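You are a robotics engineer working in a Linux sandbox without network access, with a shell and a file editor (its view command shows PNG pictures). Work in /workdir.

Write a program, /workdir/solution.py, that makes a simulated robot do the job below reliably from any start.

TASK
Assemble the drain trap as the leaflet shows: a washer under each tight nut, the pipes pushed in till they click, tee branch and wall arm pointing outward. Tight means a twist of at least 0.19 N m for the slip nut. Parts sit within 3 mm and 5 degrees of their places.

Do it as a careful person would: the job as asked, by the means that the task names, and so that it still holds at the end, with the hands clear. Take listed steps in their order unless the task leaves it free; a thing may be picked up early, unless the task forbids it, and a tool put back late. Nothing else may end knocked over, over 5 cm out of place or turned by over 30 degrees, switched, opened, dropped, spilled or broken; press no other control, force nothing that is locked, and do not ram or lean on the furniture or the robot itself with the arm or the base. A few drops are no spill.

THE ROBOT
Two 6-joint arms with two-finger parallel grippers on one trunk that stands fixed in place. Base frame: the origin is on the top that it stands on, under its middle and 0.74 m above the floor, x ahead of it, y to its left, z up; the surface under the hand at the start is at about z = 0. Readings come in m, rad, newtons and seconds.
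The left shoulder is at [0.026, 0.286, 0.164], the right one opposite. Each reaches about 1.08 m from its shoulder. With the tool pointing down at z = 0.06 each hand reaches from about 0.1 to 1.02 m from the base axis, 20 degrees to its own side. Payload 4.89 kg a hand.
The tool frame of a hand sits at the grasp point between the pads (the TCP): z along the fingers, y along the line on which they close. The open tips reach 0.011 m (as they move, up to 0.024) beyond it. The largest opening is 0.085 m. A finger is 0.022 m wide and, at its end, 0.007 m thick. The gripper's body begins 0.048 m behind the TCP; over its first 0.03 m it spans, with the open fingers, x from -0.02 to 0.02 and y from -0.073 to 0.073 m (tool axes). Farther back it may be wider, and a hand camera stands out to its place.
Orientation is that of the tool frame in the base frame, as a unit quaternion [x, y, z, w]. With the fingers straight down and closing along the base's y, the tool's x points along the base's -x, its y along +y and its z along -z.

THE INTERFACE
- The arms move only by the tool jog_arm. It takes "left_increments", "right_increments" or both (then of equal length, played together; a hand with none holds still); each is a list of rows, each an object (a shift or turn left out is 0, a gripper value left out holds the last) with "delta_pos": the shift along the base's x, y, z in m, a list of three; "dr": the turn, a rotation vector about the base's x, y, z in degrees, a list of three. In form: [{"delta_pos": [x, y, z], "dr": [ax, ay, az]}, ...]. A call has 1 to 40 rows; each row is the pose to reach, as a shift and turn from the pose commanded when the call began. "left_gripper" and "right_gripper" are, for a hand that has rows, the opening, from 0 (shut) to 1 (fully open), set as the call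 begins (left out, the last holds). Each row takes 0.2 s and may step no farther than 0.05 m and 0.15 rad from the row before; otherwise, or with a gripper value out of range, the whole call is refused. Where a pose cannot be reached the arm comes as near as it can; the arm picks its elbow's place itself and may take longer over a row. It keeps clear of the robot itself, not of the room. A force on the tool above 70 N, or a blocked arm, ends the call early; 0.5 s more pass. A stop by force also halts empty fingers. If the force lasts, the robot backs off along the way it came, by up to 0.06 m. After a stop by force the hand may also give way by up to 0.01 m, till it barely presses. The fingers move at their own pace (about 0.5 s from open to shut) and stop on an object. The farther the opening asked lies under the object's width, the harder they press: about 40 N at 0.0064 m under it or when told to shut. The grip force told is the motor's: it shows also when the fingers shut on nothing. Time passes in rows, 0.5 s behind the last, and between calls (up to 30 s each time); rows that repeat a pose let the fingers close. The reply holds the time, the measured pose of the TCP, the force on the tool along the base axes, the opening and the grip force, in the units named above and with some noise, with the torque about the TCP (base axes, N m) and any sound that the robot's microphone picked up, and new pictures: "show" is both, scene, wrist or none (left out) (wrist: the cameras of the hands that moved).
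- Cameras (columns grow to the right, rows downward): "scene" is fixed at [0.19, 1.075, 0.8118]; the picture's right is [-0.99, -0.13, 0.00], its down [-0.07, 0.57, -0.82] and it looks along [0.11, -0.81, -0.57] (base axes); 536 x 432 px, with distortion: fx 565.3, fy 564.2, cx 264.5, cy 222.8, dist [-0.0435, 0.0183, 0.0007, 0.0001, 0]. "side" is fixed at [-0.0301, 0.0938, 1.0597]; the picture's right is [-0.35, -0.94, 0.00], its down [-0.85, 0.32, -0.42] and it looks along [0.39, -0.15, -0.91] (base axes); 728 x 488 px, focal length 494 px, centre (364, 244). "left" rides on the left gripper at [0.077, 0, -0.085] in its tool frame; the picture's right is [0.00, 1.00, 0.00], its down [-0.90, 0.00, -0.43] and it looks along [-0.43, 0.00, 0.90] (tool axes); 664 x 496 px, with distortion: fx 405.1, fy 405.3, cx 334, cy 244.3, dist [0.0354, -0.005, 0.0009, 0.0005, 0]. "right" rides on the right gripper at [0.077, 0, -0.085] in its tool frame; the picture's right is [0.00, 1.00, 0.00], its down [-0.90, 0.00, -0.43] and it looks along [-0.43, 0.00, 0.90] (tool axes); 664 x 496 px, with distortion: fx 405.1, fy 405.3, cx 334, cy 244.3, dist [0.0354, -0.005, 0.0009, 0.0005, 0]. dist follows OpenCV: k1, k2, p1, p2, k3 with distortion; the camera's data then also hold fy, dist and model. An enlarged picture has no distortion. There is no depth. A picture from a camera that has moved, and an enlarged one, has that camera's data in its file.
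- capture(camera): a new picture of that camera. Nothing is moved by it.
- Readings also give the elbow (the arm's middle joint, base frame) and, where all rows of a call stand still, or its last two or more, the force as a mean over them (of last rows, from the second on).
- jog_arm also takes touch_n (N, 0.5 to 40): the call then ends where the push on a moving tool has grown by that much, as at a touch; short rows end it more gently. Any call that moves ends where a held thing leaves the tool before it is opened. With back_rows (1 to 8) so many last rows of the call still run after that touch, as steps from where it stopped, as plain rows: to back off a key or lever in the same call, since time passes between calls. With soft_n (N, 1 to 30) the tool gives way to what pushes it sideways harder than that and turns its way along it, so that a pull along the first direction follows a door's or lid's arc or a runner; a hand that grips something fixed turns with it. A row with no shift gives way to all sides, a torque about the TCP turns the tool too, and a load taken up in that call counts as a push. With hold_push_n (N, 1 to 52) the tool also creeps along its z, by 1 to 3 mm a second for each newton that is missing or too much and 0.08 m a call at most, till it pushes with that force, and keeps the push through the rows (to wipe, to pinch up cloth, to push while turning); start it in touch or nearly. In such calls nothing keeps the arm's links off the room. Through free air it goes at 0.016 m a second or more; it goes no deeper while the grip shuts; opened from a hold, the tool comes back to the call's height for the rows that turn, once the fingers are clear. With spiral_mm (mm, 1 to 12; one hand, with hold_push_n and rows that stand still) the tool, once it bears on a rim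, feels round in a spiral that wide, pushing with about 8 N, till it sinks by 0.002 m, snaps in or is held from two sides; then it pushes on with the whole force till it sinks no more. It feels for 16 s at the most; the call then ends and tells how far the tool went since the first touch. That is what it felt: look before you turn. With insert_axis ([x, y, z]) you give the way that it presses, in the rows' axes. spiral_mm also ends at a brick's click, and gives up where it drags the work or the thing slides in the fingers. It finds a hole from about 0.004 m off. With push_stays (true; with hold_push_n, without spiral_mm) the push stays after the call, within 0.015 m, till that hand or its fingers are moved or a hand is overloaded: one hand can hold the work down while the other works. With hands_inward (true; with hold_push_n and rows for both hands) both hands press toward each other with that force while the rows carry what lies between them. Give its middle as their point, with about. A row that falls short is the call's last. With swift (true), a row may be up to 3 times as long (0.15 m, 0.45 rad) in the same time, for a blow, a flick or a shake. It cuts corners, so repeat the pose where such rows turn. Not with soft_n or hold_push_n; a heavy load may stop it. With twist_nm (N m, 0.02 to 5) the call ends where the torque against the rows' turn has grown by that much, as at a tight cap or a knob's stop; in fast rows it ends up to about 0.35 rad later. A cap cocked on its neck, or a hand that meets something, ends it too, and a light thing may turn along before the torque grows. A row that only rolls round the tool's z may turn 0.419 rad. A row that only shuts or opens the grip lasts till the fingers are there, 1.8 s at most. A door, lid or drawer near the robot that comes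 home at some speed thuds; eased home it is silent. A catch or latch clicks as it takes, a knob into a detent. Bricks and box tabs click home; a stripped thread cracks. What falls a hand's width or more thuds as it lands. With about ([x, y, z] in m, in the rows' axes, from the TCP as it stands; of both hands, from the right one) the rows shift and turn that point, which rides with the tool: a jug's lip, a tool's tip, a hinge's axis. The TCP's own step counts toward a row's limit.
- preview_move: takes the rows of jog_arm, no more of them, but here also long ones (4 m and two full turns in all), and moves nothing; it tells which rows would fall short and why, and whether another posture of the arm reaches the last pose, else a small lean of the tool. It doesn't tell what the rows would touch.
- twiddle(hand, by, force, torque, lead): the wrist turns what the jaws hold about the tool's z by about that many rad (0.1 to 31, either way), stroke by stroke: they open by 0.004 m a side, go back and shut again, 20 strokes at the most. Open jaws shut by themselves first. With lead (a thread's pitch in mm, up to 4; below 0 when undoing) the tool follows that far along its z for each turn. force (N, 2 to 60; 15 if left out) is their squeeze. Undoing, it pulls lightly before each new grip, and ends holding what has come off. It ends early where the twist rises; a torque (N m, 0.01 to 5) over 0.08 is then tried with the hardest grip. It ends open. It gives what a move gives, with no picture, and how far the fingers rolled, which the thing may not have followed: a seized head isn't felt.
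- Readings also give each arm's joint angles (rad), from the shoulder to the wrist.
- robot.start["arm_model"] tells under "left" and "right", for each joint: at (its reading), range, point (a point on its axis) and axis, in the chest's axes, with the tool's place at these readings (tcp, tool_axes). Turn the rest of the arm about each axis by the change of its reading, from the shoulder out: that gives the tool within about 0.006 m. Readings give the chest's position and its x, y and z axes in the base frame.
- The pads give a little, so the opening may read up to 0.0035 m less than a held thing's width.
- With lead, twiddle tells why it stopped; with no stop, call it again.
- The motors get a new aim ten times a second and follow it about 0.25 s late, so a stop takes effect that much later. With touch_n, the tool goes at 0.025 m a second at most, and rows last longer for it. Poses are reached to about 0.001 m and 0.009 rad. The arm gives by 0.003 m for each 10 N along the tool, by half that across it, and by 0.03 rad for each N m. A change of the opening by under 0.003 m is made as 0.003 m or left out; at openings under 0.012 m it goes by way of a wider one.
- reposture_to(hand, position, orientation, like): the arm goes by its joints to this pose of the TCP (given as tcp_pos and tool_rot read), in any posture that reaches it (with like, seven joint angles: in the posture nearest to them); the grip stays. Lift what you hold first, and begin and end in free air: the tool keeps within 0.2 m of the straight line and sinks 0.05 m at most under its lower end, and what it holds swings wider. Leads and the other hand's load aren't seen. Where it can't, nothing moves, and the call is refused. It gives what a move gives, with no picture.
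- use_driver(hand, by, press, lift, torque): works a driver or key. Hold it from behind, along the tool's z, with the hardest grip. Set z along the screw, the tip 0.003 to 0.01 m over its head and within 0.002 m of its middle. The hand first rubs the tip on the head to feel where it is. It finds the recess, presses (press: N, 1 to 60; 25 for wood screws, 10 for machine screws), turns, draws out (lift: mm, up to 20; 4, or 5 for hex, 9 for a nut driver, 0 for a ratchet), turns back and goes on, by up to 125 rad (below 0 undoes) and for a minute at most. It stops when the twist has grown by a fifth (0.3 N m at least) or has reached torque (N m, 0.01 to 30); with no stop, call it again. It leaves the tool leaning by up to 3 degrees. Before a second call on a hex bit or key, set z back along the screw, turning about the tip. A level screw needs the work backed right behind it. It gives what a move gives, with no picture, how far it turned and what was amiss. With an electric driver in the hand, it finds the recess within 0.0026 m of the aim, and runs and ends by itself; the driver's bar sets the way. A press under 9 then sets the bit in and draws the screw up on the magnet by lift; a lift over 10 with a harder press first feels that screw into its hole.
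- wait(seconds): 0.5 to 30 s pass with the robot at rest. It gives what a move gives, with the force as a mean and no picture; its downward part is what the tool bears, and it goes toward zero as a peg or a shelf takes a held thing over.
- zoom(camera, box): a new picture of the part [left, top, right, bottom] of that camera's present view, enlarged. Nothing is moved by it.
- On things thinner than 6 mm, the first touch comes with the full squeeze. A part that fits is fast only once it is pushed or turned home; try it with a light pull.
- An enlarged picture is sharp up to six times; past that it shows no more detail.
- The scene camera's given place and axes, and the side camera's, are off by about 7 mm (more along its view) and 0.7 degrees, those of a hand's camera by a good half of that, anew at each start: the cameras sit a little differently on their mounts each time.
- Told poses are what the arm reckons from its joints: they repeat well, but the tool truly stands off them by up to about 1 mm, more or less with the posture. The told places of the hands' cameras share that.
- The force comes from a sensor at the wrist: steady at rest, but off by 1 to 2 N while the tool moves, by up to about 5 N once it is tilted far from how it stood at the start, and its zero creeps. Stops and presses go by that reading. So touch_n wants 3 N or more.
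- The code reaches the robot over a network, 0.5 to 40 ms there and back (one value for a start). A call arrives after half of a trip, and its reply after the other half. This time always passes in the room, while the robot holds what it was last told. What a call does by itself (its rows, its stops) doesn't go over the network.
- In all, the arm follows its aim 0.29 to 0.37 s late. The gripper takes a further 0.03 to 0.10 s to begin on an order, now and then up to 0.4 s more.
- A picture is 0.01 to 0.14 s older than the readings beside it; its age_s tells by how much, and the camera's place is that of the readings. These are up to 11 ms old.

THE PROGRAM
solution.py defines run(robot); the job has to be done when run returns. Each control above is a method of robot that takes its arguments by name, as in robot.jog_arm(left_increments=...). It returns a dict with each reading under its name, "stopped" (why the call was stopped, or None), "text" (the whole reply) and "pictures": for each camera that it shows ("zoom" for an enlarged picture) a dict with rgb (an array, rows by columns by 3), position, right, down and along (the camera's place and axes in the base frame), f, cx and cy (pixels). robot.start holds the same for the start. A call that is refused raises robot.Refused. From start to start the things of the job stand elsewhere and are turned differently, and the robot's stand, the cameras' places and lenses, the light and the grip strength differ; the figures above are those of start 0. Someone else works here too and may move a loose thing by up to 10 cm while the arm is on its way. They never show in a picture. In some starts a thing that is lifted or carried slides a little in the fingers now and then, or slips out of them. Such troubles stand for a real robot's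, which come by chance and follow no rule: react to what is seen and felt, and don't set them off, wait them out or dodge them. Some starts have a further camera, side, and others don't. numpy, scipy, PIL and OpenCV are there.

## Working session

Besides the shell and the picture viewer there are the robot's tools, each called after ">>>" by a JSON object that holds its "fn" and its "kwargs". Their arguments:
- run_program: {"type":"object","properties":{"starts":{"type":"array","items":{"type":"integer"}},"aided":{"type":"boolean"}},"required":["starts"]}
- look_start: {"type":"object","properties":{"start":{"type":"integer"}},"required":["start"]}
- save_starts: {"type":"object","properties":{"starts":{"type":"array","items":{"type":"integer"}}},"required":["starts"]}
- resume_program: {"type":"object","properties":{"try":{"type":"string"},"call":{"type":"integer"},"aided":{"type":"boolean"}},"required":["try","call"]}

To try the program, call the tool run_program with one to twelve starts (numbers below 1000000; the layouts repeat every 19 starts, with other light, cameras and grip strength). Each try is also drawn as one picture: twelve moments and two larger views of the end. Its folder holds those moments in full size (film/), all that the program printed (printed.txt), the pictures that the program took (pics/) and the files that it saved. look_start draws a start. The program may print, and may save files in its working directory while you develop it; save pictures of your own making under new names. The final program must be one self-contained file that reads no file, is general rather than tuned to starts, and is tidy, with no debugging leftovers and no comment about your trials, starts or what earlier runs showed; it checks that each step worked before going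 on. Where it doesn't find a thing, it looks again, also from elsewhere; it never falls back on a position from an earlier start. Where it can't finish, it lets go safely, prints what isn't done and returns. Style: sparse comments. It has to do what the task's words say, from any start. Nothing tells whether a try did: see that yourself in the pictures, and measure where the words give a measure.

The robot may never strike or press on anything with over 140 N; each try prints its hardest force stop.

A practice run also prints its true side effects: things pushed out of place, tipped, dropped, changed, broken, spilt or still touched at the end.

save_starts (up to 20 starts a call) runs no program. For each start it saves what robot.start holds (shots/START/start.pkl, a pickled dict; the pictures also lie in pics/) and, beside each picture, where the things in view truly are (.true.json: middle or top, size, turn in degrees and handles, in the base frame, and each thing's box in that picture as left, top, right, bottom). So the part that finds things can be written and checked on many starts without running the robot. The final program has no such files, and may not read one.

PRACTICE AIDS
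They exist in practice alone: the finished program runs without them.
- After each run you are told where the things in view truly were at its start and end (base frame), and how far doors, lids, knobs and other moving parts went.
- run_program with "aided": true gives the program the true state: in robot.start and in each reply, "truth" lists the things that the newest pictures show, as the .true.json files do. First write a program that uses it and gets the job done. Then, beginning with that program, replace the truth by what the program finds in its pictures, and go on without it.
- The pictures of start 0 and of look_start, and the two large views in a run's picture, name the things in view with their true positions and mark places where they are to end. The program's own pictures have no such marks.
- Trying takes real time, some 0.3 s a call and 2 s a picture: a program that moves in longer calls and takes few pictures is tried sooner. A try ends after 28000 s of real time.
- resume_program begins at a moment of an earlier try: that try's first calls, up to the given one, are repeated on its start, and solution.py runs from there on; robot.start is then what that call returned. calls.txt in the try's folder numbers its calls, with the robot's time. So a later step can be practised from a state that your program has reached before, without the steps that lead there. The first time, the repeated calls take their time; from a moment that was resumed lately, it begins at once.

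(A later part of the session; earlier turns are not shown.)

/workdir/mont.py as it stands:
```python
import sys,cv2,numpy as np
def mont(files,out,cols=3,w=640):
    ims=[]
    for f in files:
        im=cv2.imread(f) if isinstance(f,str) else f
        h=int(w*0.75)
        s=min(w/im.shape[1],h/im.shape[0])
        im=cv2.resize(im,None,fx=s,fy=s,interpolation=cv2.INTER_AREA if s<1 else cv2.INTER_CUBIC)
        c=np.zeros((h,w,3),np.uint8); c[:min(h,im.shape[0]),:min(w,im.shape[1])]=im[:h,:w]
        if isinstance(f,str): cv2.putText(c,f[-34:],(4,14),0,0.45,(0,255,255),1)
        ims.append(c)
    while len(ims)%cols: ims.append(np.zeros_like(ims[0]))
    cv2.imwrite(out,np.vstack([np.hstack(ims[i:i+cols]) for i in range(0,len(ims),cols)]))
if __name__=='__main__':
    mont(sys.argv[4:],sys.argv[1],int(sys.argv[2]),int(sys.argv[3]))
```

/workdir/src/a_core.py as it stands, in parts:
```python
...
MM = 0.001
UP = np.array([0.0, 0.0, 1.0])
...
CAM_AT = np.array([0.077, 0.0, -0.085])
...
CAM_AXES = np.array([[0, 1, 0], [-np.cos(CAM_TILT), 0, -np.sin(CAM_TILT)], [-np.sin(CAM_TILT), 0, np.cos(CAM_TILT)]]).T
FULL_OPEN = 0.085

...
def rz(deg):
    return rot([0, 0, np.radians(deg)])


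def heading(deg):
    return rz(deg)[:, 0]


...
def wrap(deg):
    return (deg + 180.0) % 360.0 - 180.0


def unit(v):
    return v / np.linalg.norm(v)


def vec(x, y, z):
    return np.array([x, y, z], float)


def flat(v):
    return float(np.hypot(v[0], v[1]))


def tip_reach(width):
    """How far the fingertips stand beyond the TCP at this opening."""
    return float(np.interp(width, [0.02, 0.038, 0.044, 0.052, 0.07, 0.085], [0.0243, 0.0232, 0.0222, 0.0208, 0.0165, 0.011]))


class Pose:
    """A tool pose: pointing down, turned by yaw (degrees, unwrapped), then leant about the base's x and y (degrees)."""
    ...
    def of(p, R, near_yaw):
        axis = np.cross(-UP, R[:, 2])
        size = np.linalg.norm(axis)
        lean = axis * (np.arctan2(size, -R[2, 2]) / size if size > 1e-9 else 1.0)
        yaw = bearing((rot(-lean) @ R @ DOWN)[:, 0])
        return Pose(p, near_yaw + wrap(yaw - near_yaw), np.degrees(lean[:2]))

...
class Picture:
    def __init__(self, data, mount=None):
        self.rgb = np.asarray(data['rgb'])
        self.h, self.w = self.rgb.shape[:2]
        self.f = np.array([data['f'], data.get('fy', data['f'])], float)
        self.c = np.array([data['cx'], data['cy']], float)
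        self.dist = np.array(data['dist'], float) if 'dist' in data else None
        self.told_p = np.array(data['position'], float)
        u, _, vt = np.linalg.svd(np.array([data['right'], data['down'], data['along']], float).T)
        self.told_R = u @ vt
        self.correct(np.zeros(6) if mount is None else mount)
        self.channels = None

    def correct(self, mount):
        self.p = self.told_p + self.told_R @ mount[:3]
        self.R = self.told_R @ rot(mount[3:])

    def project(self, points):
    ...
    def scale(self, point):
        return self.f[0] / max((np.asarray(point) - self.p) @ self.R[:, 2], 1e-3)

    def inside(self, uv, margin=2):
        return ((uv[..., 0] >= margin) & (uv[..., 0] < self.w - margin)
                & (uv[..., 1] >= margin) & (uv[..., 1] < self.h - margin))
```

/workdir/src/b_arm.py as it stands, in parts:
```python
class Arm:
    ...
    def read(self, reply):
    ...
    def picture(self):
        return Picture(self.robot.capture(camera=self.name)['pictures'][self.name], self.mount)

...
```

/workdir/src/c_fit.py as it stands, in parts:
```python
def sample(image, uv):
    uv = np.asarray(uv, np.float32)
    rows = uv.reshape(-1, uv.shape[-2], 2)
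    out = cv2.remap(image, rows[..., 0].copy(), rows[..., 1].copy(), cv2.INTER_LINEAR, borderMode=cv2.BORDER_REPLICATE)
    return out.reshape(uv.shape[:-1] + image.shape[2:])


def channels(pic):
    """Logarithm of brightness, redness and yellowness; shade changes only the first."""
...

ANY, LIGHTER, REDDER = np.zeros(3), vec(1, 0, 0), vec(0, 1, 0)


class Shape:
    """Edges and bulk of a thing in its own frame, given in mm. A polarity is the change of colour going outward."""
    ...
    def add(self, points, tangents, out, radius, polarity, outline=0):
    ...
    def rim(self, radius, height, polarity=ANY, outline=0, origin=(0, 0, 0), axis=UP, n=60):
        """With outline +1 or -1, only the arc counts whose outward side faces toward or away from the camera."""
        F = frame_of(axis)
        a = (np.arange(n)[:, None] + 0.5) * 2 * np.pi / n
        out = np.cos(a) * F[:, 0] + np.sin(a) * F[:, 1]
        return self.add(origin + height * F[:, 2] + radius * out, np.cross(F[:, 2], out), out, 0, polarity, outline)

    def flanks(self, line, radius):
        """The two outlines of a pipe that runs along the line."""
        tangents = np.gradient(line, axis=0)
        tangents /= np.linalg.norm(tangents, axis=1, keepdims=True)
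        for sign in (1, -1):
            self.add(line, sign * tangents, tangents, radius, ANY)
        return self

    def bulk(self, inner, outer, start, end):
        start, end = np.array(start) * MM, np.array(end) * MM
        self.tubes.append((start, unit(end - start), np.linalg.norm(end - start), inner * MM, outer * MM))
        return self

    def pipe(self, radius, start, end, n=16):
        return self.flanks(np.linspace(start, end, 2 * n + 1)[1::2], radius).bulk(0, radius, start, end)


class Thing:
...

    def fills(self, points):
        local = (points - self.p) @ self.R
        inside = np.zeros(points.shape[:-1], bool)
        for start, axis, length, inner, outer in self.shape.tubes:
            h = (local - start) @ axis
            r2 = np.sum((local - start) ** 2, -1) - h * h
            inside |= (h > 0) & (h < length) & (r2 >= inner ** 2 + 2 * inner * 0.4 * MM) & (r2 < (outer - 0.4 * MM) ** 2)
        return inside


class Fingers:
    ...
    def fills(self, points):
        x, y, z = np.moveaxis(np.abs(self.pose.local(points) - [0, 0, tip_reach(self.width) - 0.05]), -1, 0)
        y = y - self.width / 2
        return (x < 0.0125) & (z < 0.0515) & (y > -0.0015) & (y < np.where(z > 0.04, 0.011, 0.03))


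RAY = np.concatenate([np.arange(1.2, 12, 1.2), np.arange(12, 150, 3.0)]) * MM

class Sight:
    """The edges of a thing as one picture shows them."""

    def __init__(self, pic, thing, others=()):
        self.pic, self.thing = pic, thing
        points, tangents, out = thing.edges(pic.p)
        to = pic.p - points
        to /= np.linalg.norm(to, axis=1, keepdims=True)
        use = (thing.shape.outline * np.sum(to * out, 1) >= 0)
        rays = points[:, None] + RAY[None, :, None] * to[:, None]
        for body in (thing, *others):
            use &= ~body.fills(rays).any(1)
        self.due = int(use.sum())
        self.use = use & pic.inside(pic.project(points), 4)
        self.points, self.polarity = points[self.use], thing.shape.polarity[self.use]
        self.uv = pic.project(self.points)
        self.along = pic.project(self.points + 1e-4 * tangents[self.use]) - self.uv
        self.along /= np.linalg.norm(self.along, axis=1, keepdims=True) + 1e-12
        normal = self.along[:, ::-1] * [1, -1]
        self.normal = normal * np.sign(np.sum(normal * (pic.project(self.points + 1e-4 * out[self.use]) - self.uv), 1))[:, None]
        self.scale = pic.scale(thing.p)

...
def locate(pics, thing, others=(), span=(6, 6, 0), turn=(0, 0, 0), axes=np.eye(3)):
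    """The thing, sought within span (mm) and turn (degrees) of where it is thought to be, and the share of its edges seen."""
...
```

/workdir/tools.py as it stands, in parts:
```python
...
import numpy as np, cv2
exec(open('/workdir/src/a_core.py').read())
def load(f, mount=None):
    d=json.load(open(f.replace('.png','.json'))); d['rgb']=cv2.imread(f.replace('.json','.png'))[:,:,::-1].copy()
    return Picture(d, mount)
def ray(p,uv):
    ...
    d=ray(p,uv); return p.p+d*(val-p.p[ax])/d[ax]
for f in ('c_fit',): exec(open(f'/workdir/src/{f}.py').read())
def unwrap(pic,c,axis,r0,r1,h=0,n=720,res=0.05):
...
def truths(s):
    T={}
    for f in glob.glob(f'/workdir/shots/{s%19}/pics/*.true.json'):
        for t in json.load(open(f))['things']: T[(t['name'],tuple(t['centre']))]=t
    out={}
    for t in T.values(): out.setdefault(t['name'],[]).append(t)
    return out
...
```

View /workdir/m1.png

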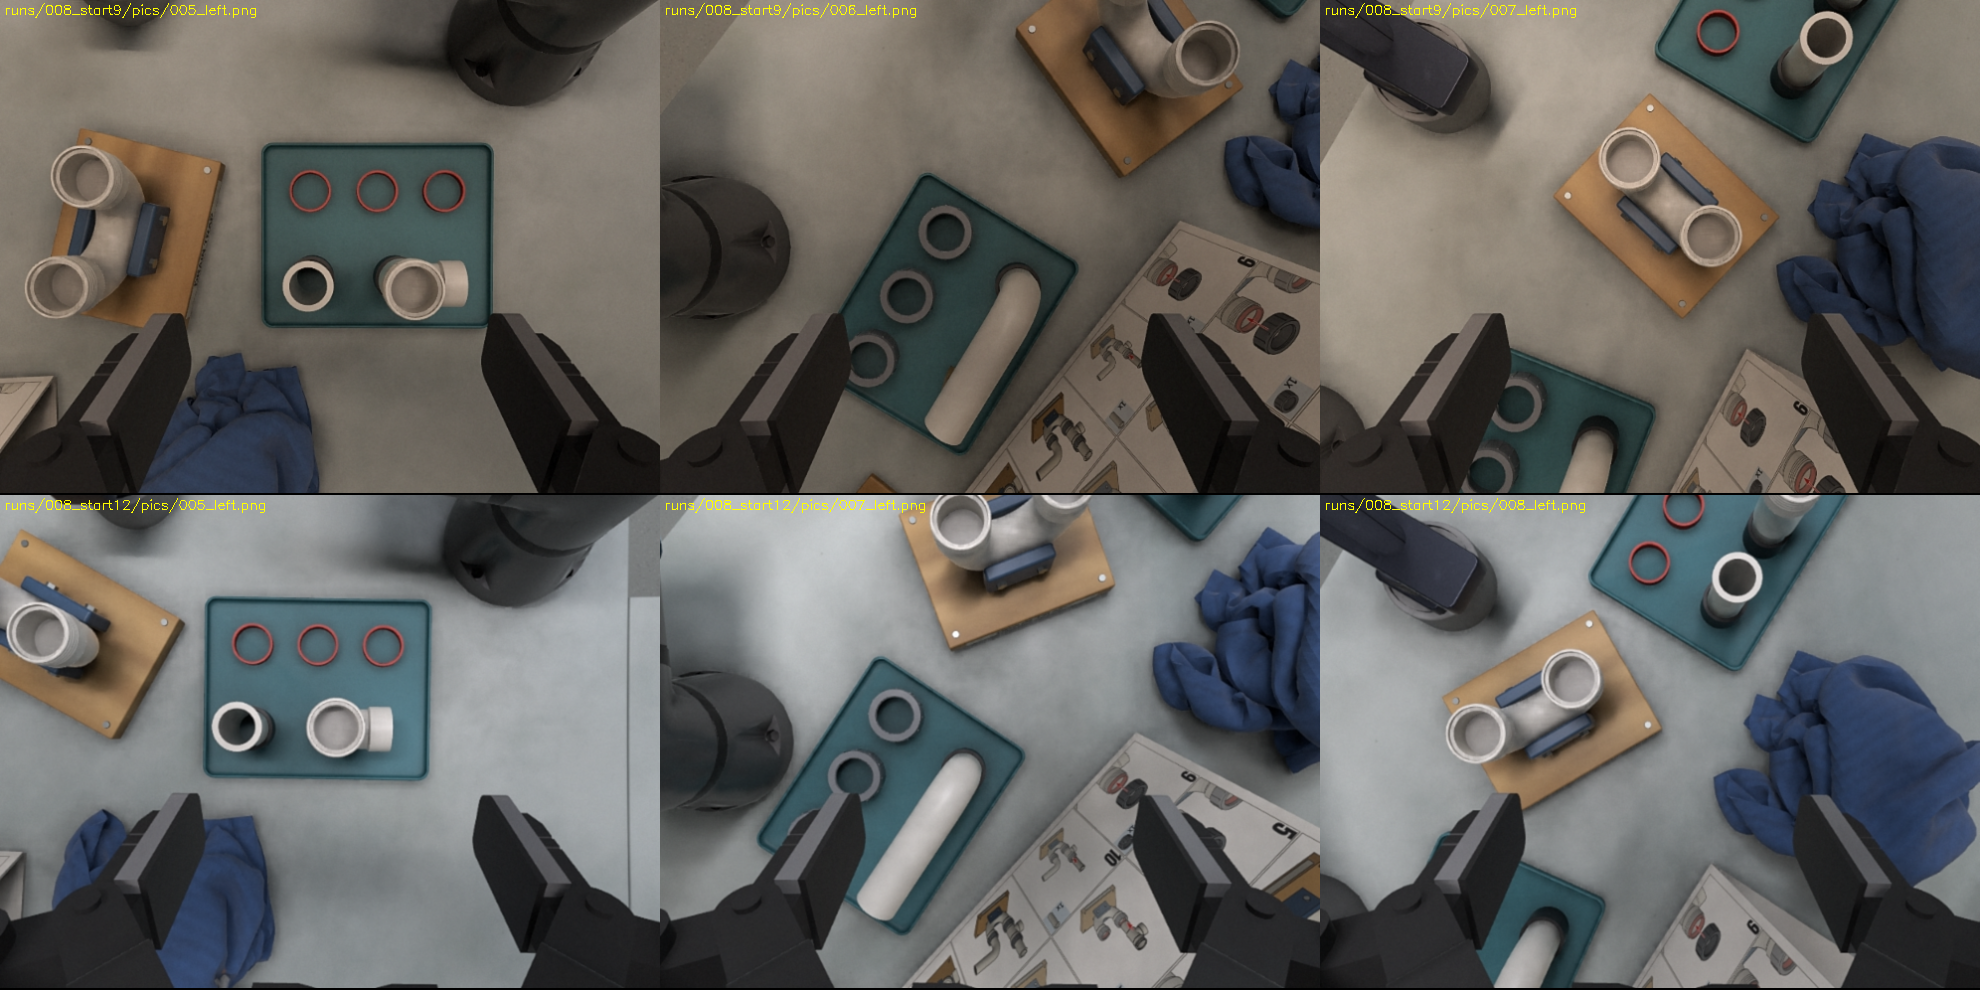

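```bash
cd /workdir && python3 - <<'E'
s=open('src/c_fit.py').read()
old=s[s.index("    def fills(self, points):\n        local"):s.index("class Sight:")]
new='''    def hides(self, eye, points):
        to = eye - points
        rays = points[:, None] + RAY[:, None] * (to / np.linalg.norm(to, axis=1, keepdims=True))[:, None]
        local = (rays - self.p) @ self.R
        hidden = np.zeros(len(points), bool)
        for start, axis, length, inner, outer in self.shape.tubes:
            h = (local - start) @ axis
            r2 = np.sum((local - start) ** 2, -1) - h * h
            hidden |= ((h > 0) & (h < length) & (r2 >= inner * (inner + 0.8 * MM)) & (r2 < (outer - 0.4 * MM) ** 2)).any(1)
        return hidden


class Fingers:
    def __init__(self, pose, width):
        self.pose, self.width = pose, width

    def hides(self, eye, points):
        eye, points = self.pose.local(eye), self.pose.local(points)
        way = np.where(np.abs(points - eye) < 1e-9, 1e-9, points - eye)
        tip, y = tip_reach(self.width) + 1.5 * MM, self.width / 2 - 1.5 * MM
        hidden = np.zeros(len(points), bool)
        for low, high in (((-0.0125, y, -0.06), (0.0125, y + 0.011, tip)),
                          ((-0.0125, y, -0.06), (0.0125, y + 0.022, tip - 0.018)),
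                          ((-0.02, y - 0.005, -0.08), (0.02, y + 0.036, tip - 0.045))):
            for side in ([1, 1, 1], [1, -1, 1]):
                a, b = (np.multiply(low, side) - eye) / way, (np.multiply(high, side) - eye) / way
                enter, leave = np.minimum(a, b).max(1), np.maximum(a, b).min(1)
                hidden |= (enter < leave) & (enter < 1)
        return hidden


'''
s=s.replace(old,new)
s=s.replace("ANY, LIGHTER, REDDER = np.zeros(3), vec(1, 0, 0), vec(0, 1, 0)\n","ANY, LIGHTER, REDDER, WARMER = np.zeros(3), vec(1, 0, 0), vec(0, 1, 0), vec(0, 0.7, 0.7)\nRAY = np.concatenate([np.arange(1.2, 12, 1.2), np.arange(12, 170, 2.8)]) * MM\n")
old=s[s.index("        to = pic.p - points\n        to /="):s.index("        self.points, self.polarity = points[self.use]")]
new='''        use = thing.shape.outline * np.sum((pic.p - points) * out, 1) >= 0
        for body in (thing, *others):
            use &= ~body.hides(pic.p, points)
        self.due = int(use.sum())
        self.use = use & pic.inside(pic.project(points), 4) & ~pic.fingers.hides(pic.p, points)
'''
s=s.replace(old,new)
s=s.replace('''    def bulk(self''','''    def line(self, start, end, out, polarity, outline, n=16):
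        points = np.linspace(start, end, 2 * n + 1)[1::2]
        along = unit(np.subtract(end, start))
        return self.add(points, np.tile(along, (n, 1)), np.tile(out, (n, 1)), 0, polarity, outline)

    def bulk(self''')
s=s.replace("        self.uv = pic.project(self.points)\n","        self.uv = pic.project(self.points)\n")
open('src/c_fit.py','w').write(s)
s=open('src/a_core.py').read()
s=s.replace("def __init__(self, data, mount=None):","def __init__(self, data, mount, fingers):\n        self.fingers = fingers")
s=s.replace("self.correct(np.zeros(6) if mount is None else mount)","self.correct(mount)")
open('src/a_core.py','w').write(s)
s=open('tools.py').read()
s=s.replace("""def load(f, mount=None):""","""def load(f, mount=np.zeros(6), width=0.085):""")
s=s.replace("    return Picture(d, mount)","""    p=Picture(d, mount, None); R=p.told_R@CAM_AXES.T
    p.fingers=Fingers(Pose.of(p.told_p-R@CAM_AT,R,0),width)
    return p""")
s=s.replace("for f in ('c_fit',)","for f in ('c_fit','d_shapes','e_find')")
open('tools.py','w').write(s)
E
cat > src/d_shapes.py <<'E'


def socket(shape, x=0, z=0):
    at = vec(x, 0, z)
    shape.rim(25.05, 0, origin=at).rim(22.8, 0, origin=at).rim(19.45, -2.7, LIGHTER, origin=at)
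    return shape.bulk(22.8, 25, at, at - 3 * UP).bulk(0, 25, at - 3.3 * UP, at - 23.5 * UP)


def washer(shape, x=0, z=0, shown=9):
    at = vec(x, 0, z)
    shape.rim(22.5, 0, -REDDER, -1, at).rim(19.4, -0.5, REDDER, 1, at).rim(19.8, -9, REDDER, -1, at)
    return shape.rim(22.1, -shown, -REDDER, 1, at).bulk(19.6, 22.3, at, at - 9 * UP)


def nut(shape, x=0, z=0):
    at = vec(x, 0, z)
    shape.rim(20.85, 0, origin=at).rim(19.8, -1, origin=at).rim(27.8, -0.3, origin=at).rim(27.8, -20, outline=1, origin=at, n=30)
    return shape.bulk(20.3, 27.5, at, at - 3.5 * UP).bulk(25.5, 27.8, at - UP, at - 20 * UP)


def spigot(shape, top, length, free):
    """The plain lower end of a pipe; unless free, it stands in a holder."""
    shape.pipe(19.1, (0, 0, top), (0, 0, -length + (0 if free else 36)), 12)
    return shape.rim(19.0, -length, outline=1, n=80) if free else shape


def tee(free):
    shape, at, x = socket(Shape()), vec(0, 0, -46.5), vec(1, 0, 0)
    shape.rim(25, -23.7, outline=1, n=30).pipe(22.55, (0, 0, -23.7), (0, 0, -66.5), 8).rim(22.55, -66.5, outline=1, n=30)
    shape.pipe(21.5, at + 32 * x, at + 52 * x).bulk(0, 19, at, at + 32 * x)
    return spigot(shape.rim(21.5, 32, origin=at, axis=x).rim(21.5, 52, origin=at, axis=x), -66.5, 110, free)


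def wall_arm(free):
    a = np.radians(np.linspace(0, 90, 21))[:, None]
    bend = 35 * np.hstack([1 - np.cos(a), 0 * a, np.sin(a) - 1])
    shape = Shape().flanks(bend, 19.1).pipe(19.1, (35, 0, 0), (135, 0, 0), 30).rim(19.1, 135, axis=vec(1, 0, 0))
    for i in range(0, 20, 4):
        shape.bulk(0, 19, bend[i], bend[i + 4])
    return spigot(shape, -35, 90, free)


def tailpiece(free):
    shape = Shape().rim(22.55, 0).rim(16.9, 0).bulk(0, 22.5, (0, 0, 0), (0, 0, -3))
    return spigot(shape, -3, 85, free)


def board(shape):
    for out, along, half, wide in ((vec(1, 0, 0), vec(0, 1, 0), 95, 75), (vec(0, 1, 0), vec(1, 0, 0), 75, 95)):
        for sign in (1, -1):
            for z, outline in ((-100, -1), (-118, 1)):
                middle = sign * half * out + z * UP
                shape.line(middle - 0.9 * wide * along, middle + 0.9 * wide * along, sign * out, -WARMER, outline)
    for x in (-46, 46):
        shape.bulk(0, 24, (x, 0, -23), (x, 0, -70))
    return shape.bulk(0, 34, (-46, 0, -70), (46, 0, -70))


class Kind:
    """A kind of part. Its frame has z up its axis and x along its branch; length runs from there to its lower end."""

    def __init__(self, name, shape, free_shape, length, width, bite, columns):
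        self.name, self.shape, self.free_shape = name, shape, free_shape
        self.length, self.width, self.bite = length * MM, width * MM, bite * MM
        self.columns = np.array(columns) * MM


WASHER = Kind('washer', washer(Shape()), washer(Shape()), 9, 44.2, 5.8, [(0, 22.5, 0)])
NUT = Kind('slip nut', nut(Shape()), nut(Shape()), 20, 56, 14, [(0, 29, 0)])
TEE = Kind('tee', tee(False), tee(True), 110, 49, 22, [(0, 25, 0), (36, 26, -25)])
WALL_ARM = Kind('wall arm', wall_arm(False), wall_arm(True), 90, 38.1, 38, [(x, 22, 19) for x in range(0, 126, 25)])
TAILPIECE = Kind('tailpiece', tailpiece(False), tailpiece(True), 85, 45, 22, [(0, 23, 0)])
SOCKET = socket(Shape())
SEALED = washer(Shape(), z=6, shown=6).rim(25.05, 0).bulk(0, 25, (0, 0, -3.3), (0, 0, -23.5))
BOARD = board(Shape())
BARE_TRAP = socket(socket(Shape(), -46), 46)
TRAY_FLOOR = 0.004
TRAP_TOP = 0.118
E
cat > src/e_find.py <<'E'


class Plan:
    """A picture redrawn as seen from above, true to scale at height z."""

    def __init__(self, pic, z, cell=1.0 * MM):
        self.z, self.cell = z, cell
        xs, ys = np.arange(*BENCH_X, cell), np.arange(*BENCH_Y, cell)
        uv = pic.project(np.stack([*np.meshgrid(xs, ys, indexing='ij'), np.full((len(xs), len(ys)), z)], -1))
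        self.seen = pic.inside(uv)
        image = channels(pic)
        if cell * pic.scale(pic.p + (pic.p[2] - z) * pic.R[:, 2]) > 1.5:
            image = cv2.GaussianBlur(image, (0, 0), 0.5 * cell * pic.f[0] / (pic.p[2] - z))
        self.image = sample(image, uv)

    def peaks(self, score, floor, count, apart):
        score, found = np.where(self.seen, score, -1.0), []
        while len(found) < count and score.max() > floor:
            i, j = np.unravel_index(score.argmax(), score.shape)
            found.append((float(score[i, j]), vec(BENCH_X[0] + i * self.cell, BENCH_Y[0] + j * self.cell, self.z), (i, j)))
            k = int(apart / self.cell)
            score[max(i - k, 0):i + k + 1, max(j - k, 0):j + k + 1] = -1.0
        return found

    def offsets(self, reach):
        k = int(reach / self.cell)
        return np.mgrid[-k:k + 1, -k:k + 1] * self.cell

    def mean_over(self, image, weights):
        return cv2.filter2D(image.astype(np.float32), -1, weights.astype(np.float32), borderType=cv2.BORDER_CONSTANT)

    def rings(self, radii):
        """How well edges run round each place at these radii."""
        gx, gy = (cv2.Sobel(self.image, cv2.CV_32F, *d) / 8 for d in ((0, 1), (1, 0)))
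        size = np.sum(gx * gx + gy * gy, -1) + 0.02 ** 2
        cos2, sin2 = np.sum(gx * gx - gy * gy, -1) / size, np.sum(2 * gx * gy, -1) / size
        x, y = self.offsets(max(radii) + 3 * MM)
        band = sum(np.exp(-0.5 * ((np.hypot(x, y) - r) / (0.8 * MM)) ** 2) for r in radii)
        band, angle = band / band.sum(), 2 * np.arctan2(y, x)
        return self.mean_over(cos2 * self.seen, band * np.cos(angle)) + self.mean_over(sin2 * self.seen, band * np.sin(angle))

    def oblongs(self, image, length, width, margin, least=False):
        """For each place, the best contrast of an oblong there with its two flanks, and that oblong's heading."""
        x, y = self.offsets(np.hypot(length, width) / 2 + 1.5 * margin)
        scores, yaws = [], np.arange(0, 180, 5.0)
        for yaw in yaws:
            c, s = heading(yaw)[:2]
            u, v = np.abs(x * c + y * s) - length / 2, y * c - x * s
            if least:
                bands = [(u < 0) & (np.abs(sign * v - width / 2 - d * margin / 2) < margin / 2) for sign in (1, -1) for d in (-1, 1)]
                a, b, c, d = (self.mean_over(image, band / band.sum()) for band in bands)
                scores.append(np.minimum(a - b, c - d))
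            else:
                edge = np.maximum(u, np.abs(v) - width / 2)
                inner, outer = (edge < 0) & (edge > -margin), (edge > 0) & (edge < margin)
                scores.append(self.mean_over(image, inner / inner.sum() - outer / outer.sum()))
        return np.max(scores, 0), yaws[np.argmax(scores, 0)]


def tint(pic):
    """The colour of grey things in this picture."""
    image = channels(pic)[::4, ::4].reshape(-1, 3)
    return np.median(image[image[:, 0] > np.median(image[:, 0])], 0)


def guess_board(pics):
    guesses = []
    for pic in pics:
        plan = Plan(pic, TRAP_TOP - 0.1, 3 * MM)
        wood = np.clip((plan.image - tint(pic)) @ WARMER / 0.3, 0, 1) * plan.seen
        score, yaw = plan.oblongs(wood, 0.19, 0.15, 0.015)
        guesses += [(s, Thing(BOARD, p + 0.1 * UP, rz(yaw[at])), pic) for s, p, at in plan.peaks(score, 0.3, 1, 0.1)]
    return max(guesses, key=lambda g: g[0])[1:] if guesses else (None, None)


def guess_parts(pic, kind):
    z = TRAY_FLOOR + kind.length
    if kind is WALL_ARM:
        plan = Plan(pic, z, 2 * MM)
        score, yaw = plan.oblongs(plan.image @ vec(1, 1, 0), 0.12, 0.038, 0.01, least=True)
        return [(p - 0.06 * heading(a), a) for _, p, at in plan.peaks(score, 0.1, 2, 0.04) for a in (yaw[at], yaw[at] + 180)]
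    plan = Plan(pic, z)
    if kind is WASHER:
        r = np.hypot(*plan.offsets(0.032))
        ring, beside = np.abs(r - 0.021) < 0.0025, np.abs(np.abs(r - 0.021) - 0.008) < 0.002
        found = plan.peaks(plan.mean_over(plan.image[..., 1], ring / ring.sum() - beside / beside.sum()), 0.12, 5, 0.03)
    else:
        radii = {NUT: (0.02, 0.0278), TEE: (0.0195, 0.025), TAILPIECE: (0.017, 0.0225)}[kind]
        found = plan.peaks(plan.rings(radii), 0.33, 6, 0.02)
    return [(p, 0.0) for _, p, _ in found]


def best_heading(pics, thing):
    def score(yaw):
        return sum(Sight(pic, Thing(thing.shape, thing.p, rz(yaw))).scores(np.zeros((1, 3)), 1.5 * MM)[0] for pic in pics)
    return max(np.arange(0, 360, 6.0), key=score)


def showing(pics, p, count=2):
    """The pictures that show the place best."""
    ring = p + 0.025 * np.array([heading(a) for a in range(0, 360, 45)])

    def merit(pic):
        clear = pic.inside(pic.project(ring)) & ~pic.fingers.hides(pic.p, ring)
        return clear.mean() + unit(pic.p - p)[2] if clear.mean() > 0.6 else 0
    return sorted((pic for pic in pics if merit(pic)), key=merit, reverse=True)[:count]


def find_parts(pics, kind):
    """The parts of this kind that stand in the pictures, the surest first."""
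    tried, found = [], []
    for p, yaw in (guess for pic in pics for guess in guess_parts(pic, kind)):
        views = showing(pics, p)
        if not views or any(flat(p - q) < 0.004 and abs(wrap(yaw - a)) < 8 for q, a in tried):
            continue
        tried.append((p, yaw))
        part = Thing(kind.shape, p, rz(yaw))
        if kind is WALL_ARM:
            part = locate(views, part, span=(30, 6, 0), turn=(0, 0, 4), axes=part.R)
        part = locate(views, part, span=(5, 5, 3), turn=(0, 0, 4 * (kind is WALL_ARM)))
        if kind is TEE:
            part = locate(views, Thing(kind.shape, part.p, rz(best_heading(views, part))), span=(2, 2, 2), turn=(0, 0, 6))
        found.append(part)
    kept = []
    for part in sorted(found, key=lambda part: -part.share):
        if all(flat(part.p - other.p) > 0.03 for other in kept):
            kept.append(part)
    return kept
E
sed -i 's/^FULL_OPEN = 0.085/FULL_OPEN = 0.085\nBENCH_X, BENCH_Y = (0.05, 0.52), (-0.62, 0.58)/' src/a_core.py
cat > t5.py <<'E'
from tools import *
import time
NAMES={WASHER:'slip washer',NUT:'slip nut',TEE:'baffle tee',WALL_ARM:'wall arm',TAILPIECE:'tailpiece'}
def true_p(kind,t):
    c=np.array(t['centre']); h=heading(t['yaw'])
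    return c+{TEE:0.0135,WALL_ARM:-0.058}.get(kind,0)*h
if __name__=='__main__':
  for s in (0,1,4,9,12):
    m=np.load(f'cal{s}.npy')[:6]; T=truths(s)
    pics=[load(f,m) for f in sorted(glob.glob(f'runs/008_start{s}/pics/*left.png'))[1:4]]
    t0=time.time(); b,pic=guess_board(pics); f=locate([pic],b,span=(8,8,0),turn=(0,0,4)); t=T['clamped trap bend'][0]
    print(s,'board',(b.p-t['centre'])[:2]*1e3,wrap(2*(b.yaw-t['yaw']))/2,(f.p-t['centre'])[:2]*1e3,'%.1f share %.2f'%(wrap(2*(f.yaw-t['yaw']))/2,f.share),'%.1fs'%(time.time()-t0))
    for k,n in NAMES.items():
        t0=time.time(); F=find_parts(pics,k); o=''
        for f in F:
            t=min(T[n],key=lambda t:flat(true_p(k,t)-f.p)); d=(f.p-true_p(k,t))*1e3
            o+=' | %.2f '%f.share+('OK %.1f z%.1f'%(flat(d),(f.p[2]-k.length-0.004)*1e3)+(' y%.0f'%wrap(f.yaw-t['yaw']-180*(k is TEE)) if k in (TEE,WALL_ARM) else '') if flat(d)<8 else str((f.p[:2]*1e3).round()))
        print('  ',n,'%.1fs'%(time.time()-t0),o)
E
python3 t5.py
```

```text
0 board [ 0. -3.] 1.0 [ 0.29 -1.83] 0.0 share 0.79 0.3s
   slip washer 0.7s  | 0.77 OK 0.8 z0.4 | 0.61 OK 2.3 z7.1 | 0.54 OK 0.5 z1.5 | 0.33 [ 243. -343.] | 0.17 [269. 303.] | 0.14 [231. 305.] | 0.14 [338. 204.] | 0.14 [ 363. -412.] | 0.13 [266. 231.] | 0.10 [229. 232.] | 0.09 [ 326. -261.]
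   slip nut 1.7s  | 0.65 OK 0.8 z-0.2 | 0.60 OK 1.0 z-0.3 | 0.58 OK 0.9 z2.1 | 0.36 [348. 237.] | 0.34 [351. 189.] | 0.32 [255. 338.] | 0.31 [248. 194.] | 0.29 [252. 268.] | 0.29 [ 323. -250.] | 0.29 [259. -40.] | 0.27 [353. 293.] | 0.25 [153.  18.] | 0.21 [422.  87.] | 0.19 [155. -43.] | 0.13 [253.   4.]
   baffle tee 15.0s  | 0.80 OK 1.1 z0.7 y-0 | 0.60 [260. -36.] | 0.46 [183.  12.] | 0.25 [ 270. -366.] | 0.22 [ 250. -308.] | 0.22 [ 350. -360.] | 0.20 [ 245. -250.] | 0.20 [331. 193.] | 0.18 [ 237. -212.] | 0.17 [ 312. -241.] | 0.14 [258. 308.] | 0.14 [260. 260.] | 0.14 [258. 204.] | 0.12 [260. 142.]
   wall arm 3.5s  | 1.00 OK 0.7 z1.9 y0 | 0.59 [ 340. -333.] | 0.28 [ 330. -280.] | 0.23 [ 312. -188.] | 0.21 [302.  34.] | 0.18 [205. 101.] | 0.00 [434. 315.]
   tailpiece 1.2s  | 0.54 OK 0.5 z1.0 | 0.50 [ 263. -381.] | 0.44 [ 249. -316.] | 0.44 [347. 284.] | 0.40 [ 235. -251.] | 0.33 [261. -32.] | 0.31 [256. 260.] | 0.30 [258. 319.] | 0.28 [254. 200.] | 0.28 [178.  12.] | 0.26 [ 318. -244.] | 0.22 [ 353. -377.] | 0.19 [254. 160.]
1 board [ 1. -3.] 1.0 [-0.45 -2.42] -0.2 share 0.75 0.3s
   slip washer 0.6s  | 0.60 OK 0.9 z0.4 | 0.57 OK 1.9 z1.2 | 0.49 OK 2.5 z8.1 | 0.12 [204. 293.] | 0.12 [241. 291.] | 0.11 [315. 190.] | 0.11 [ 346. -367.] | 0.11 [204. 220.] | 0.10 [240. 219.] | 0.10 [ 310. -223.]
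   slip nut 1.7s  | 0.50 OK 1.4 z1.5 | 0.50 OK 1.5 z2.2 | 0.47 OK 1.9 z0.6 | 0.38 [326. 283.] | 0.30 [319. 176.] | 0.29 [229. 326.] | 0.29 [223. 182.] | 0.28 [318.  58.] | 0.27 [221. 252.] | 0.25 [306.  -9.] | 0.25 [309. -56.] | 0.21 [ 311. -214.] | 0.21 [320. 224.] | 0.15 [319. 108.]
   baffle tee 15.0s  | 0.58 OK 3.2 z3.5 y0 | 0.47 [309.  42.] | 0.41 [299. -50.] | 0.21 [ 226. -226.] | 0.19 [301. 175.] | 0.16 [ 249. -351.] | 0.16 [ 239. -289.] | 0.15 [ 334. -324.] | 0.14 [242. 302.] | 0.14 [240. 248.] | 0.14 [238. 192.] | 0.13 [ 303. -176.] | 0.12 [301. 130.] | 0.11 [234. 129.]
   wall arm 3.3s  | 0.82 OK 0.8 z3.1 y-0 | 0.57 [ 329. -309.] | 0.35 [ 317. -257.] | 0.30 [177. 368.] | 0.22 [170. 244.] | 0.00 [437. 324.]
   tailpiece 1.3s  | 0.44 [ 222. -225.] | 0.42 [ 251. -357.] | 0.42 OK 2.4 z0.4 | 0.38 [ 236. -290.] | 0.36 [236. 309.] | 0.33 [234. 249.] | 0.32 [232. 187.] | 0.30 [319. 272.] | 0.29 [301. -47.] | 0.27 [311.  43.] | 0.23 [232. 147.] | 0.21 [ 303. -191.] | 0.19 [307. 149.]
4 board [-0. -2.] -1.0 [-0.4  -0.27] 0.7 share 0.90 0.3s
   slip washer 0.7s  | 0.68 OK 1.6 z1.1 | 0.61 OK 1.2 z2.2 | 0.59 OK 2.4 z0.5 | 0.18 [ 295. -292.] | 0.14 [218. 170.] | 0.10 [180. 168.] | 0.09 [178. 241.]
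   slip nut 1.9s  | 0.53 OK 1.7 z-0.8 | 0.51 OK 0.6 z0.7 | 0.36 [292. 234.] | 0.33 [201. 203.] | 0.32 [203. 132.] | 0.32 [296. 171.] | 0.31 [ 204. -105.] | 0.29 [200. 277.] | 0.26 [296. 124.] | 0.26 [ 296. -295.] | 0.23 [200. -61.] | 0.23 [  87. -110.] | 0.21 [438.   2.] | 0.18 [373.  43.]
   baffle tee 15.2s  | 0.68 OK 1.2 z2.2 y1 | 0.58 [123. -92.] | 0.50 [215. -89.] | 0.27 [ 215. -273.] | 0.24 [479. -73.] | 0.24 [ 294. -283.] | 0.18 [407. -42.] | 0.17 [ 225. -336.] | 0.17 [361.  31.] | 0.17 [287. 167.] | 0.16 [283. 131.] | 0.14 [218. 157.] | 0.14 [213. 258.] | 0.13 [218. 212.] | 0.09 [220.  96.]
   wall arm 3.0s  | 1.00 OK 2.6 z3.3 y0 | 0.61 [ 302. -399.] | 0.29 [153. 327.] | 0.28 [147. 215.] | 0.24 [ 292. -254.] | 0.17 [ 321. -358.] | 0.15 [ 238. -161.] | 0.00 [434. 312.]
   tailpiece 1.2s  | 0.48 OK 1.3 z-0.6 | 0.45 [ 215. -342.] | 0.44 [ 210. -275.] | 0.38 [215. -91.] | 0.36 [294. 230.] | 0.35 [213. 209.] | 0.29 [211. 269.] | 0.26 [117. -93.] | 0.24 [494. -58.] | 0.24 [372.  18.] | 0.23 [ 293. -281.] | 0.22 [ 238. -125.] | 0.22 [212. 159.] | 0.19 [215. 108.]
9 board [ 2. -1.] -2.0 [ 1.17 -0.59] -0.6 share 0.55 0.3s
   slip washer 0.5s  | 0.80 OK 2.0 z0.1 | 0.64 OK 1.8 z6.4 | 0.56 OK 1.0 z4.0 | 0.17 [245. 303.] | 0.16 [323. 208.] | 0.15 [207. 304.] | 0.13 [ 336. -258.] | 0.12 [ 375. -411.]
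   slip nut 1.6s  | 0.64 OK 1.1 z1.0 | 0.63 OK 0.9 z2.7 | 0.61 OK 0.4 z1.0 | 0.35 [332. 300.] | 0.34 [330. 241.] | 0.34 [230. 337.] | 0.33 [230. 267.] | 0.31 [226. 192.] | 0.31 [327. 193.] | 0.29 [ 337. -248.] | 0.25 [328.  -1.] | 0.25 [220.  31.] | 0.23 [281.  20.] | 0.19 [328.  53.] | 0.12 [223. -38.]
   baffle tee 14.5s  | 0.80 OK 1.0 z0.5 y0 | 0.56 [318.  -4.] | 0.41 [229.  18.] | 0.29 [ 255. -308.] | 0.26 [ 261. -367.] | 0.23 [ 355. -360.] | 0.20 [ 332. -242.] | 0.19 [310. 201.] | 0.19 [ 250. -246.] | 0.18 [ 244. -205.] | 0.15 [239. 264.] | 0.14 [243. 313.] | 0.12 [245. 140.]
   wall arm 3.4s  | 0.98 OK 0.3 z3.0 y0 | 0.55 [ 356. -392.] | 0.45 [ 352. -359.] | 0.28 [ 445. -105.] | 0.25 [392.  29.] | 0.25 [173. 249.] | 0.24 [288.  93.] | 0.11 [177. 368.]
   tailpiece 1.2s  | 0.50 [ 245. -244.] | 0.48 OK 0.9 z2.4 | 0.44 [ 255. -310.] | 0.38 [ 264. -379.] | 0.33 [323. 288.] | 0.32 [228.  17.] | 0.32 [237. 259.] | 0.30 [238. 318.] | 0.30 [237. 198.] | 0.29 [320.  -5.] | 0.26 [280. -12.] | 0.26 [237. 153.] | 0.19 [ 329. -240.] | 0.14 [ 260. -280.]
12 board [-2.  2.] -1.0 [-0.51  2.36] -0.8 share 0.95 0.3s
   slip washer 0.6s  | 0.65 OK 1.9 z0.2 | 0.59 OK 1.8 z1.8 | 0.56 OK 2.0 z3.0 | 0.13 [197. 169.] | 0.12 [160. 170.] | 0.11 [268. 108.] | 0.11 [ 299. -440.] | 0.10 [ 285. -283.]
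   slip nut 1.8s  | 0.58 OK 2.9 z0.6 | 0.58 OK 2.5 z-0.6 | 0.33 [272. 165.] | 0.32 [275. 227.] | 0.32 [182. 203.] | 0.31 [185. 279.] | 0.31 [ 118. -122.] | 0.30 [182. 134.] | 0.26 [ 284. -275.] | 0.25 [174. -92.] | 0.25 [176. -21.] | 0.24 [376.  42.] | 0.22 [269. 119.] | 0.19 [122. -79.] | 0.18 [163. -51.]
   baffle tee 12.9s  | 0.70 OK 0.9 z1.1 y-0 | 0.45 [194. -22.] | 0.43 [ 149. -101.] | 0.23 [404. -39.] | 0.23 [ 217. -325.] | 0.23 [ 211. -261.] | 0.21 [478. -71.] | 0.19 [189. -84.] | 0.18 [277. 162.] | 0.15 [267. 126.] | 0.13 [203.  95.] | 0.13 [206. 211.] | 0.12 [201. 148.] | 0.11 [202. 255.]
   wall arm 3.1s  | 1.00 OK 3.0 z1.8 y-0 | 0.57 [ 298. -404.] | 0.32 [335.  42.] | 0.29 [442. -94.] | 0.28 [344. 321.] | 0.27 [338. 190.] | 0.22 [210. 327.] | 0.22 [ 317. -339.]
   tailpiece 1.2s  | 0.50 [ 203. -263.] | 0.45 [274. 226.] | 0.42 [ 209. -329.] | 0.40 OK 1.7 z0.4 | 0.33 [198. 206.] | 0.32 [200. 269.] | 0.30 [145. -98.] | 0.29 [192. -20.] | 0.28 [498. -61.] | 0.27 [ 283. -265.] | 0.22 [198.  99.] | 0.22 [197. 151.] | 0.21 [176. -66.]
```

```bash
cd /workdir && python3 - <<'E'
from tools import *
for s in range(19):
    T=truths(s); t=T['clamped trap bend'][0]
    W=sorted(T['slip washer'],key=lambda t:t['centre'][1]); N=sorted(T['slip nut'],key=lambda t:t['centre'][1])
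    print(s,t['centre'][:2],t['yaw'],'wash r',[round(np.hypot(w['centre'][0]-.06,w['centre'][1]-.42),3) for w in W],'nuts',[n['centre'][:2] for n in N], 'arm',T['wall arm'][0]['centre'][:2],T['wall arm'][0]['yaw'])
E
grep -h -i -o "text.\{0,200\}short.\{0,200\}" -r runs/00[4-8]*/printed.txt | head -3; grep -h -i "short" runs/00[4-8]*/printed.txt | cut -c1-420 | sort | uniq | shuf -n 4 --random-source=m1.png
```

```text
0 [0.221, -0.011] -31.0 wash r [np.float64(0.29), np.float64(0.241), np.float64(0.207)] nuts [[0.261, -0.414], [0.245, -0.337], [0.228, -0.259]] arm [0.334, -0.306] -78.0
1 [0.304, -0.002] 84.0 wash r [np.float64(0.284), np.float64(0.23), np.float64(0.188)] nuts [[0.248, -0.38], [0.231, -0.303], [0.214, -0.226]] arm [0.32, -0.271] -77.0
2 [0.252, -0.009] 80.0 wash r [np.float64(0.302), np.float64(0.242), np.float64(0.192)] nuts [[0.247, -0.404], [0.244, -0.325], [0.242, -0.247]] arm [0.338, -0.31] -88.0
3 [0.264, -0.029] -13.0 wash r [np.float64(0.289), np.float64(0.236), np.float64(0.193)] nuts [[0.213, -0.378], [0.229, -0.301], [0.244, -0.223]] arm [0.323, -0.307] -101.0
4 [0.17, -0.09] 1.0 wash r [np.float64(0.32), np.float64(0.256), np.float64(0.198)] nuts [[0.212, -0.447], [0.206, -0.368], [0.201, -0.289]] arm [0.299, -0.349] -86.0
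5 [0.309, -0.004] -91.0 wash r [np.float64(0.282), np.float64(0.231), np.float64(0.193)] nuts [[0.23, -0.402], [0.233, -0.323], [0.236, -0.244]] arm [0.327, -0.315] -92.0
6 [0.212, -0.051] 94.0 wash r [np.float64(0.333), np.float64(0.277), np.float64(0.23)] nuts [[0.23, -0.407], [0.232, -0.328], [0.234, -0.249]] arm [0.326, -0.319] -92.0
7 [0.186, -0.021] 49.0 wash r [np.float64(0.303), np.float64(0.249), np.float64(0.207)] nuts [[0.209, -0.392], [0.219, -0.314], [0.23, -0.236]] arm [0.314, -0.315] -98.0
8 [0.218, -0.031] -140.0 wash r [np.float64(0.297), np.float64(0.236), np.float64(0.182)] nuts [[0.247, -0.396], [0.253, -0.317], [0.259, -0.239]] arm [0.348, -0.312] -94.0
9 [0.273, 0.008] 167.0 wash r [np.float64(0.28), np.float64(0.227), np.float64(0.186)] nuts [[0.263, -0.408], [0.252, -0.329], [0.241, -0.251]] arm [0.343, -0.304] -82.0
10 [0.264, -0.019] 175.0 wash r [np.float64(0.3), np.float64(0.249), np.float64(0.209)] nuts [[0.223, -0.398], [0.234, -0.319], [0.245, -0.241]] arm [0.329, -0.32] -98.0
11 [0.186, -0.024] 69.0 wash r [np.float64(0.298), np.float64(0.247), np.float64(0.208)] nuts [[0.237, -0.39], [0.248, -0.311], [0.259, -0.233]] arm [0.343, -0.312] -98.0
12 [0.172, -0.064] 61.0 wash r [np.float64(0.311), np.float64(0.247), np.float64(0.188)] nuts [[0.208, -0.432], [0.199, -0.354], [0.191, -0.275]] arm [0.291, -0.332] -84.0
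13 [0.217, -0.081] -13.0 wash r [np.float64(0.323), np.float64(0.26), np.float64(0.201)] nuts [[0.208, -0.428], [0.202, -0.35], [0.196, -0.271]] arm [0.295, -0.33] -86.0
14 [0.194, -0.008] -99.0 wash r [np.float64(0.294), np.float64(0.241), np.float64(0.199)] nuts [[0.219, -0.404], [0.231, -0.326], [0.244, -0.248]] arm [0.326, -0.329] -99.0
15 [0.24, 0.003] 159.0 wash r [np.float64(0.295), np.float64(0.237), np.float64(0.188)] nuts [[0.25, -0.405], [0.237, -0.327], [0.224, -0.249]] arm [0.328, -0.299] -81.0
16 [0.187, -0.121] 0.0 wash r [np.float64(0.383), np.float64(0.324), np.float64(0.271)] nuts [[0.264, -0.455], [0.256, -0.376], [0.248, -0.298]] arm [0.348, -0.355] -84.0
17 [0.227, -0.007] 144.0 wash r [np.float64(0.306), np.float64(0.256), np.float64(0.219)] nuts [[0.234, -0.376], [0.231, -0.297], [0.227, -0.218]] arm [0.324, -0.281] -88.0
18 [0.231, -0.04] -81.0 wash r [np.float64(0.296), np.float64(0.239), np.float64(0.192)] nuts [[0.233, -0.368], [0.233, -0.289], [0.232, -0.21]] arm [0.327, -0.277] -90.0
text': "right hand would fall short: row 1, 2, 3, 4, 5 (row 1: the arm would meet the robot's body; short by 0.053 m and 0.733 rad; no clear posture reaches the last pose from here)", 'right hand would fall short': "row 1, 2, 3, 4, 5 (row 1: the arm would meet the robot's body; short by 0.053 m and 0.733
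left hand would fall short: row 3, 4 (row 3: the arm would meet the other arm; short by 0.055 m and 0.0 rad; no clear posture reaches the last pose from here)
right hand would fall short: row 2, 3 (row 2: the arm would meet the other arm; short by 0.007 m and 0.0 rad; no clear posture reaches the last pose from here; it does with the tool turned by [0.0, 0.262, 0.0] rad about the base axes)
left hand would fall short: row 3, 4 (row 3: the arm would meet the other arm; short by 0.022 m and 0.0 rad; no clear posture reaches the last pose from here; it does with the tool turned by [0.0, 0.262, 0.0] rad about the base axes)
left hand would fall short: row 3, 4 (row 3: the arm would meet the other arm; short by 0.051 m and 0.0 rad; no clear posture reaches the last pose from here)
```

```bash
cd /workdir && python3 - <<'E'
import cv2,glob
from mont import mont
fs=sorted(glob.glob('runs/013_start0/film/*')); print(fs)
ims=[]
for s in (0,3,12):
    im=cv2.imread(f'shots/{s}/pics/000_scene.png'); ims.append(im)
mont(ims,'m1.png',3,660)
E
```

```text
['runs/013_start0/film/00_80s.png', 'runs/013_start0/film/01_86s.png', 'runs/013_start0/film/02_92s.png', 'runs/013_start0/film/03_98s.png', 'runs/013_start0/film/04_104s.png', 'runs/013_start0/film/05_110s.png', 'runs/013_start0/film/06_127s.png', 'runs/013_start0/film/07_144s.png', 'runs/013_start0/film/08_168s.png', 'runs/013_start0/film/09_192s.png', 'runs/013_start0/film/10_216s.png', 'runs/013_start0/film/11_216s.png']
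```

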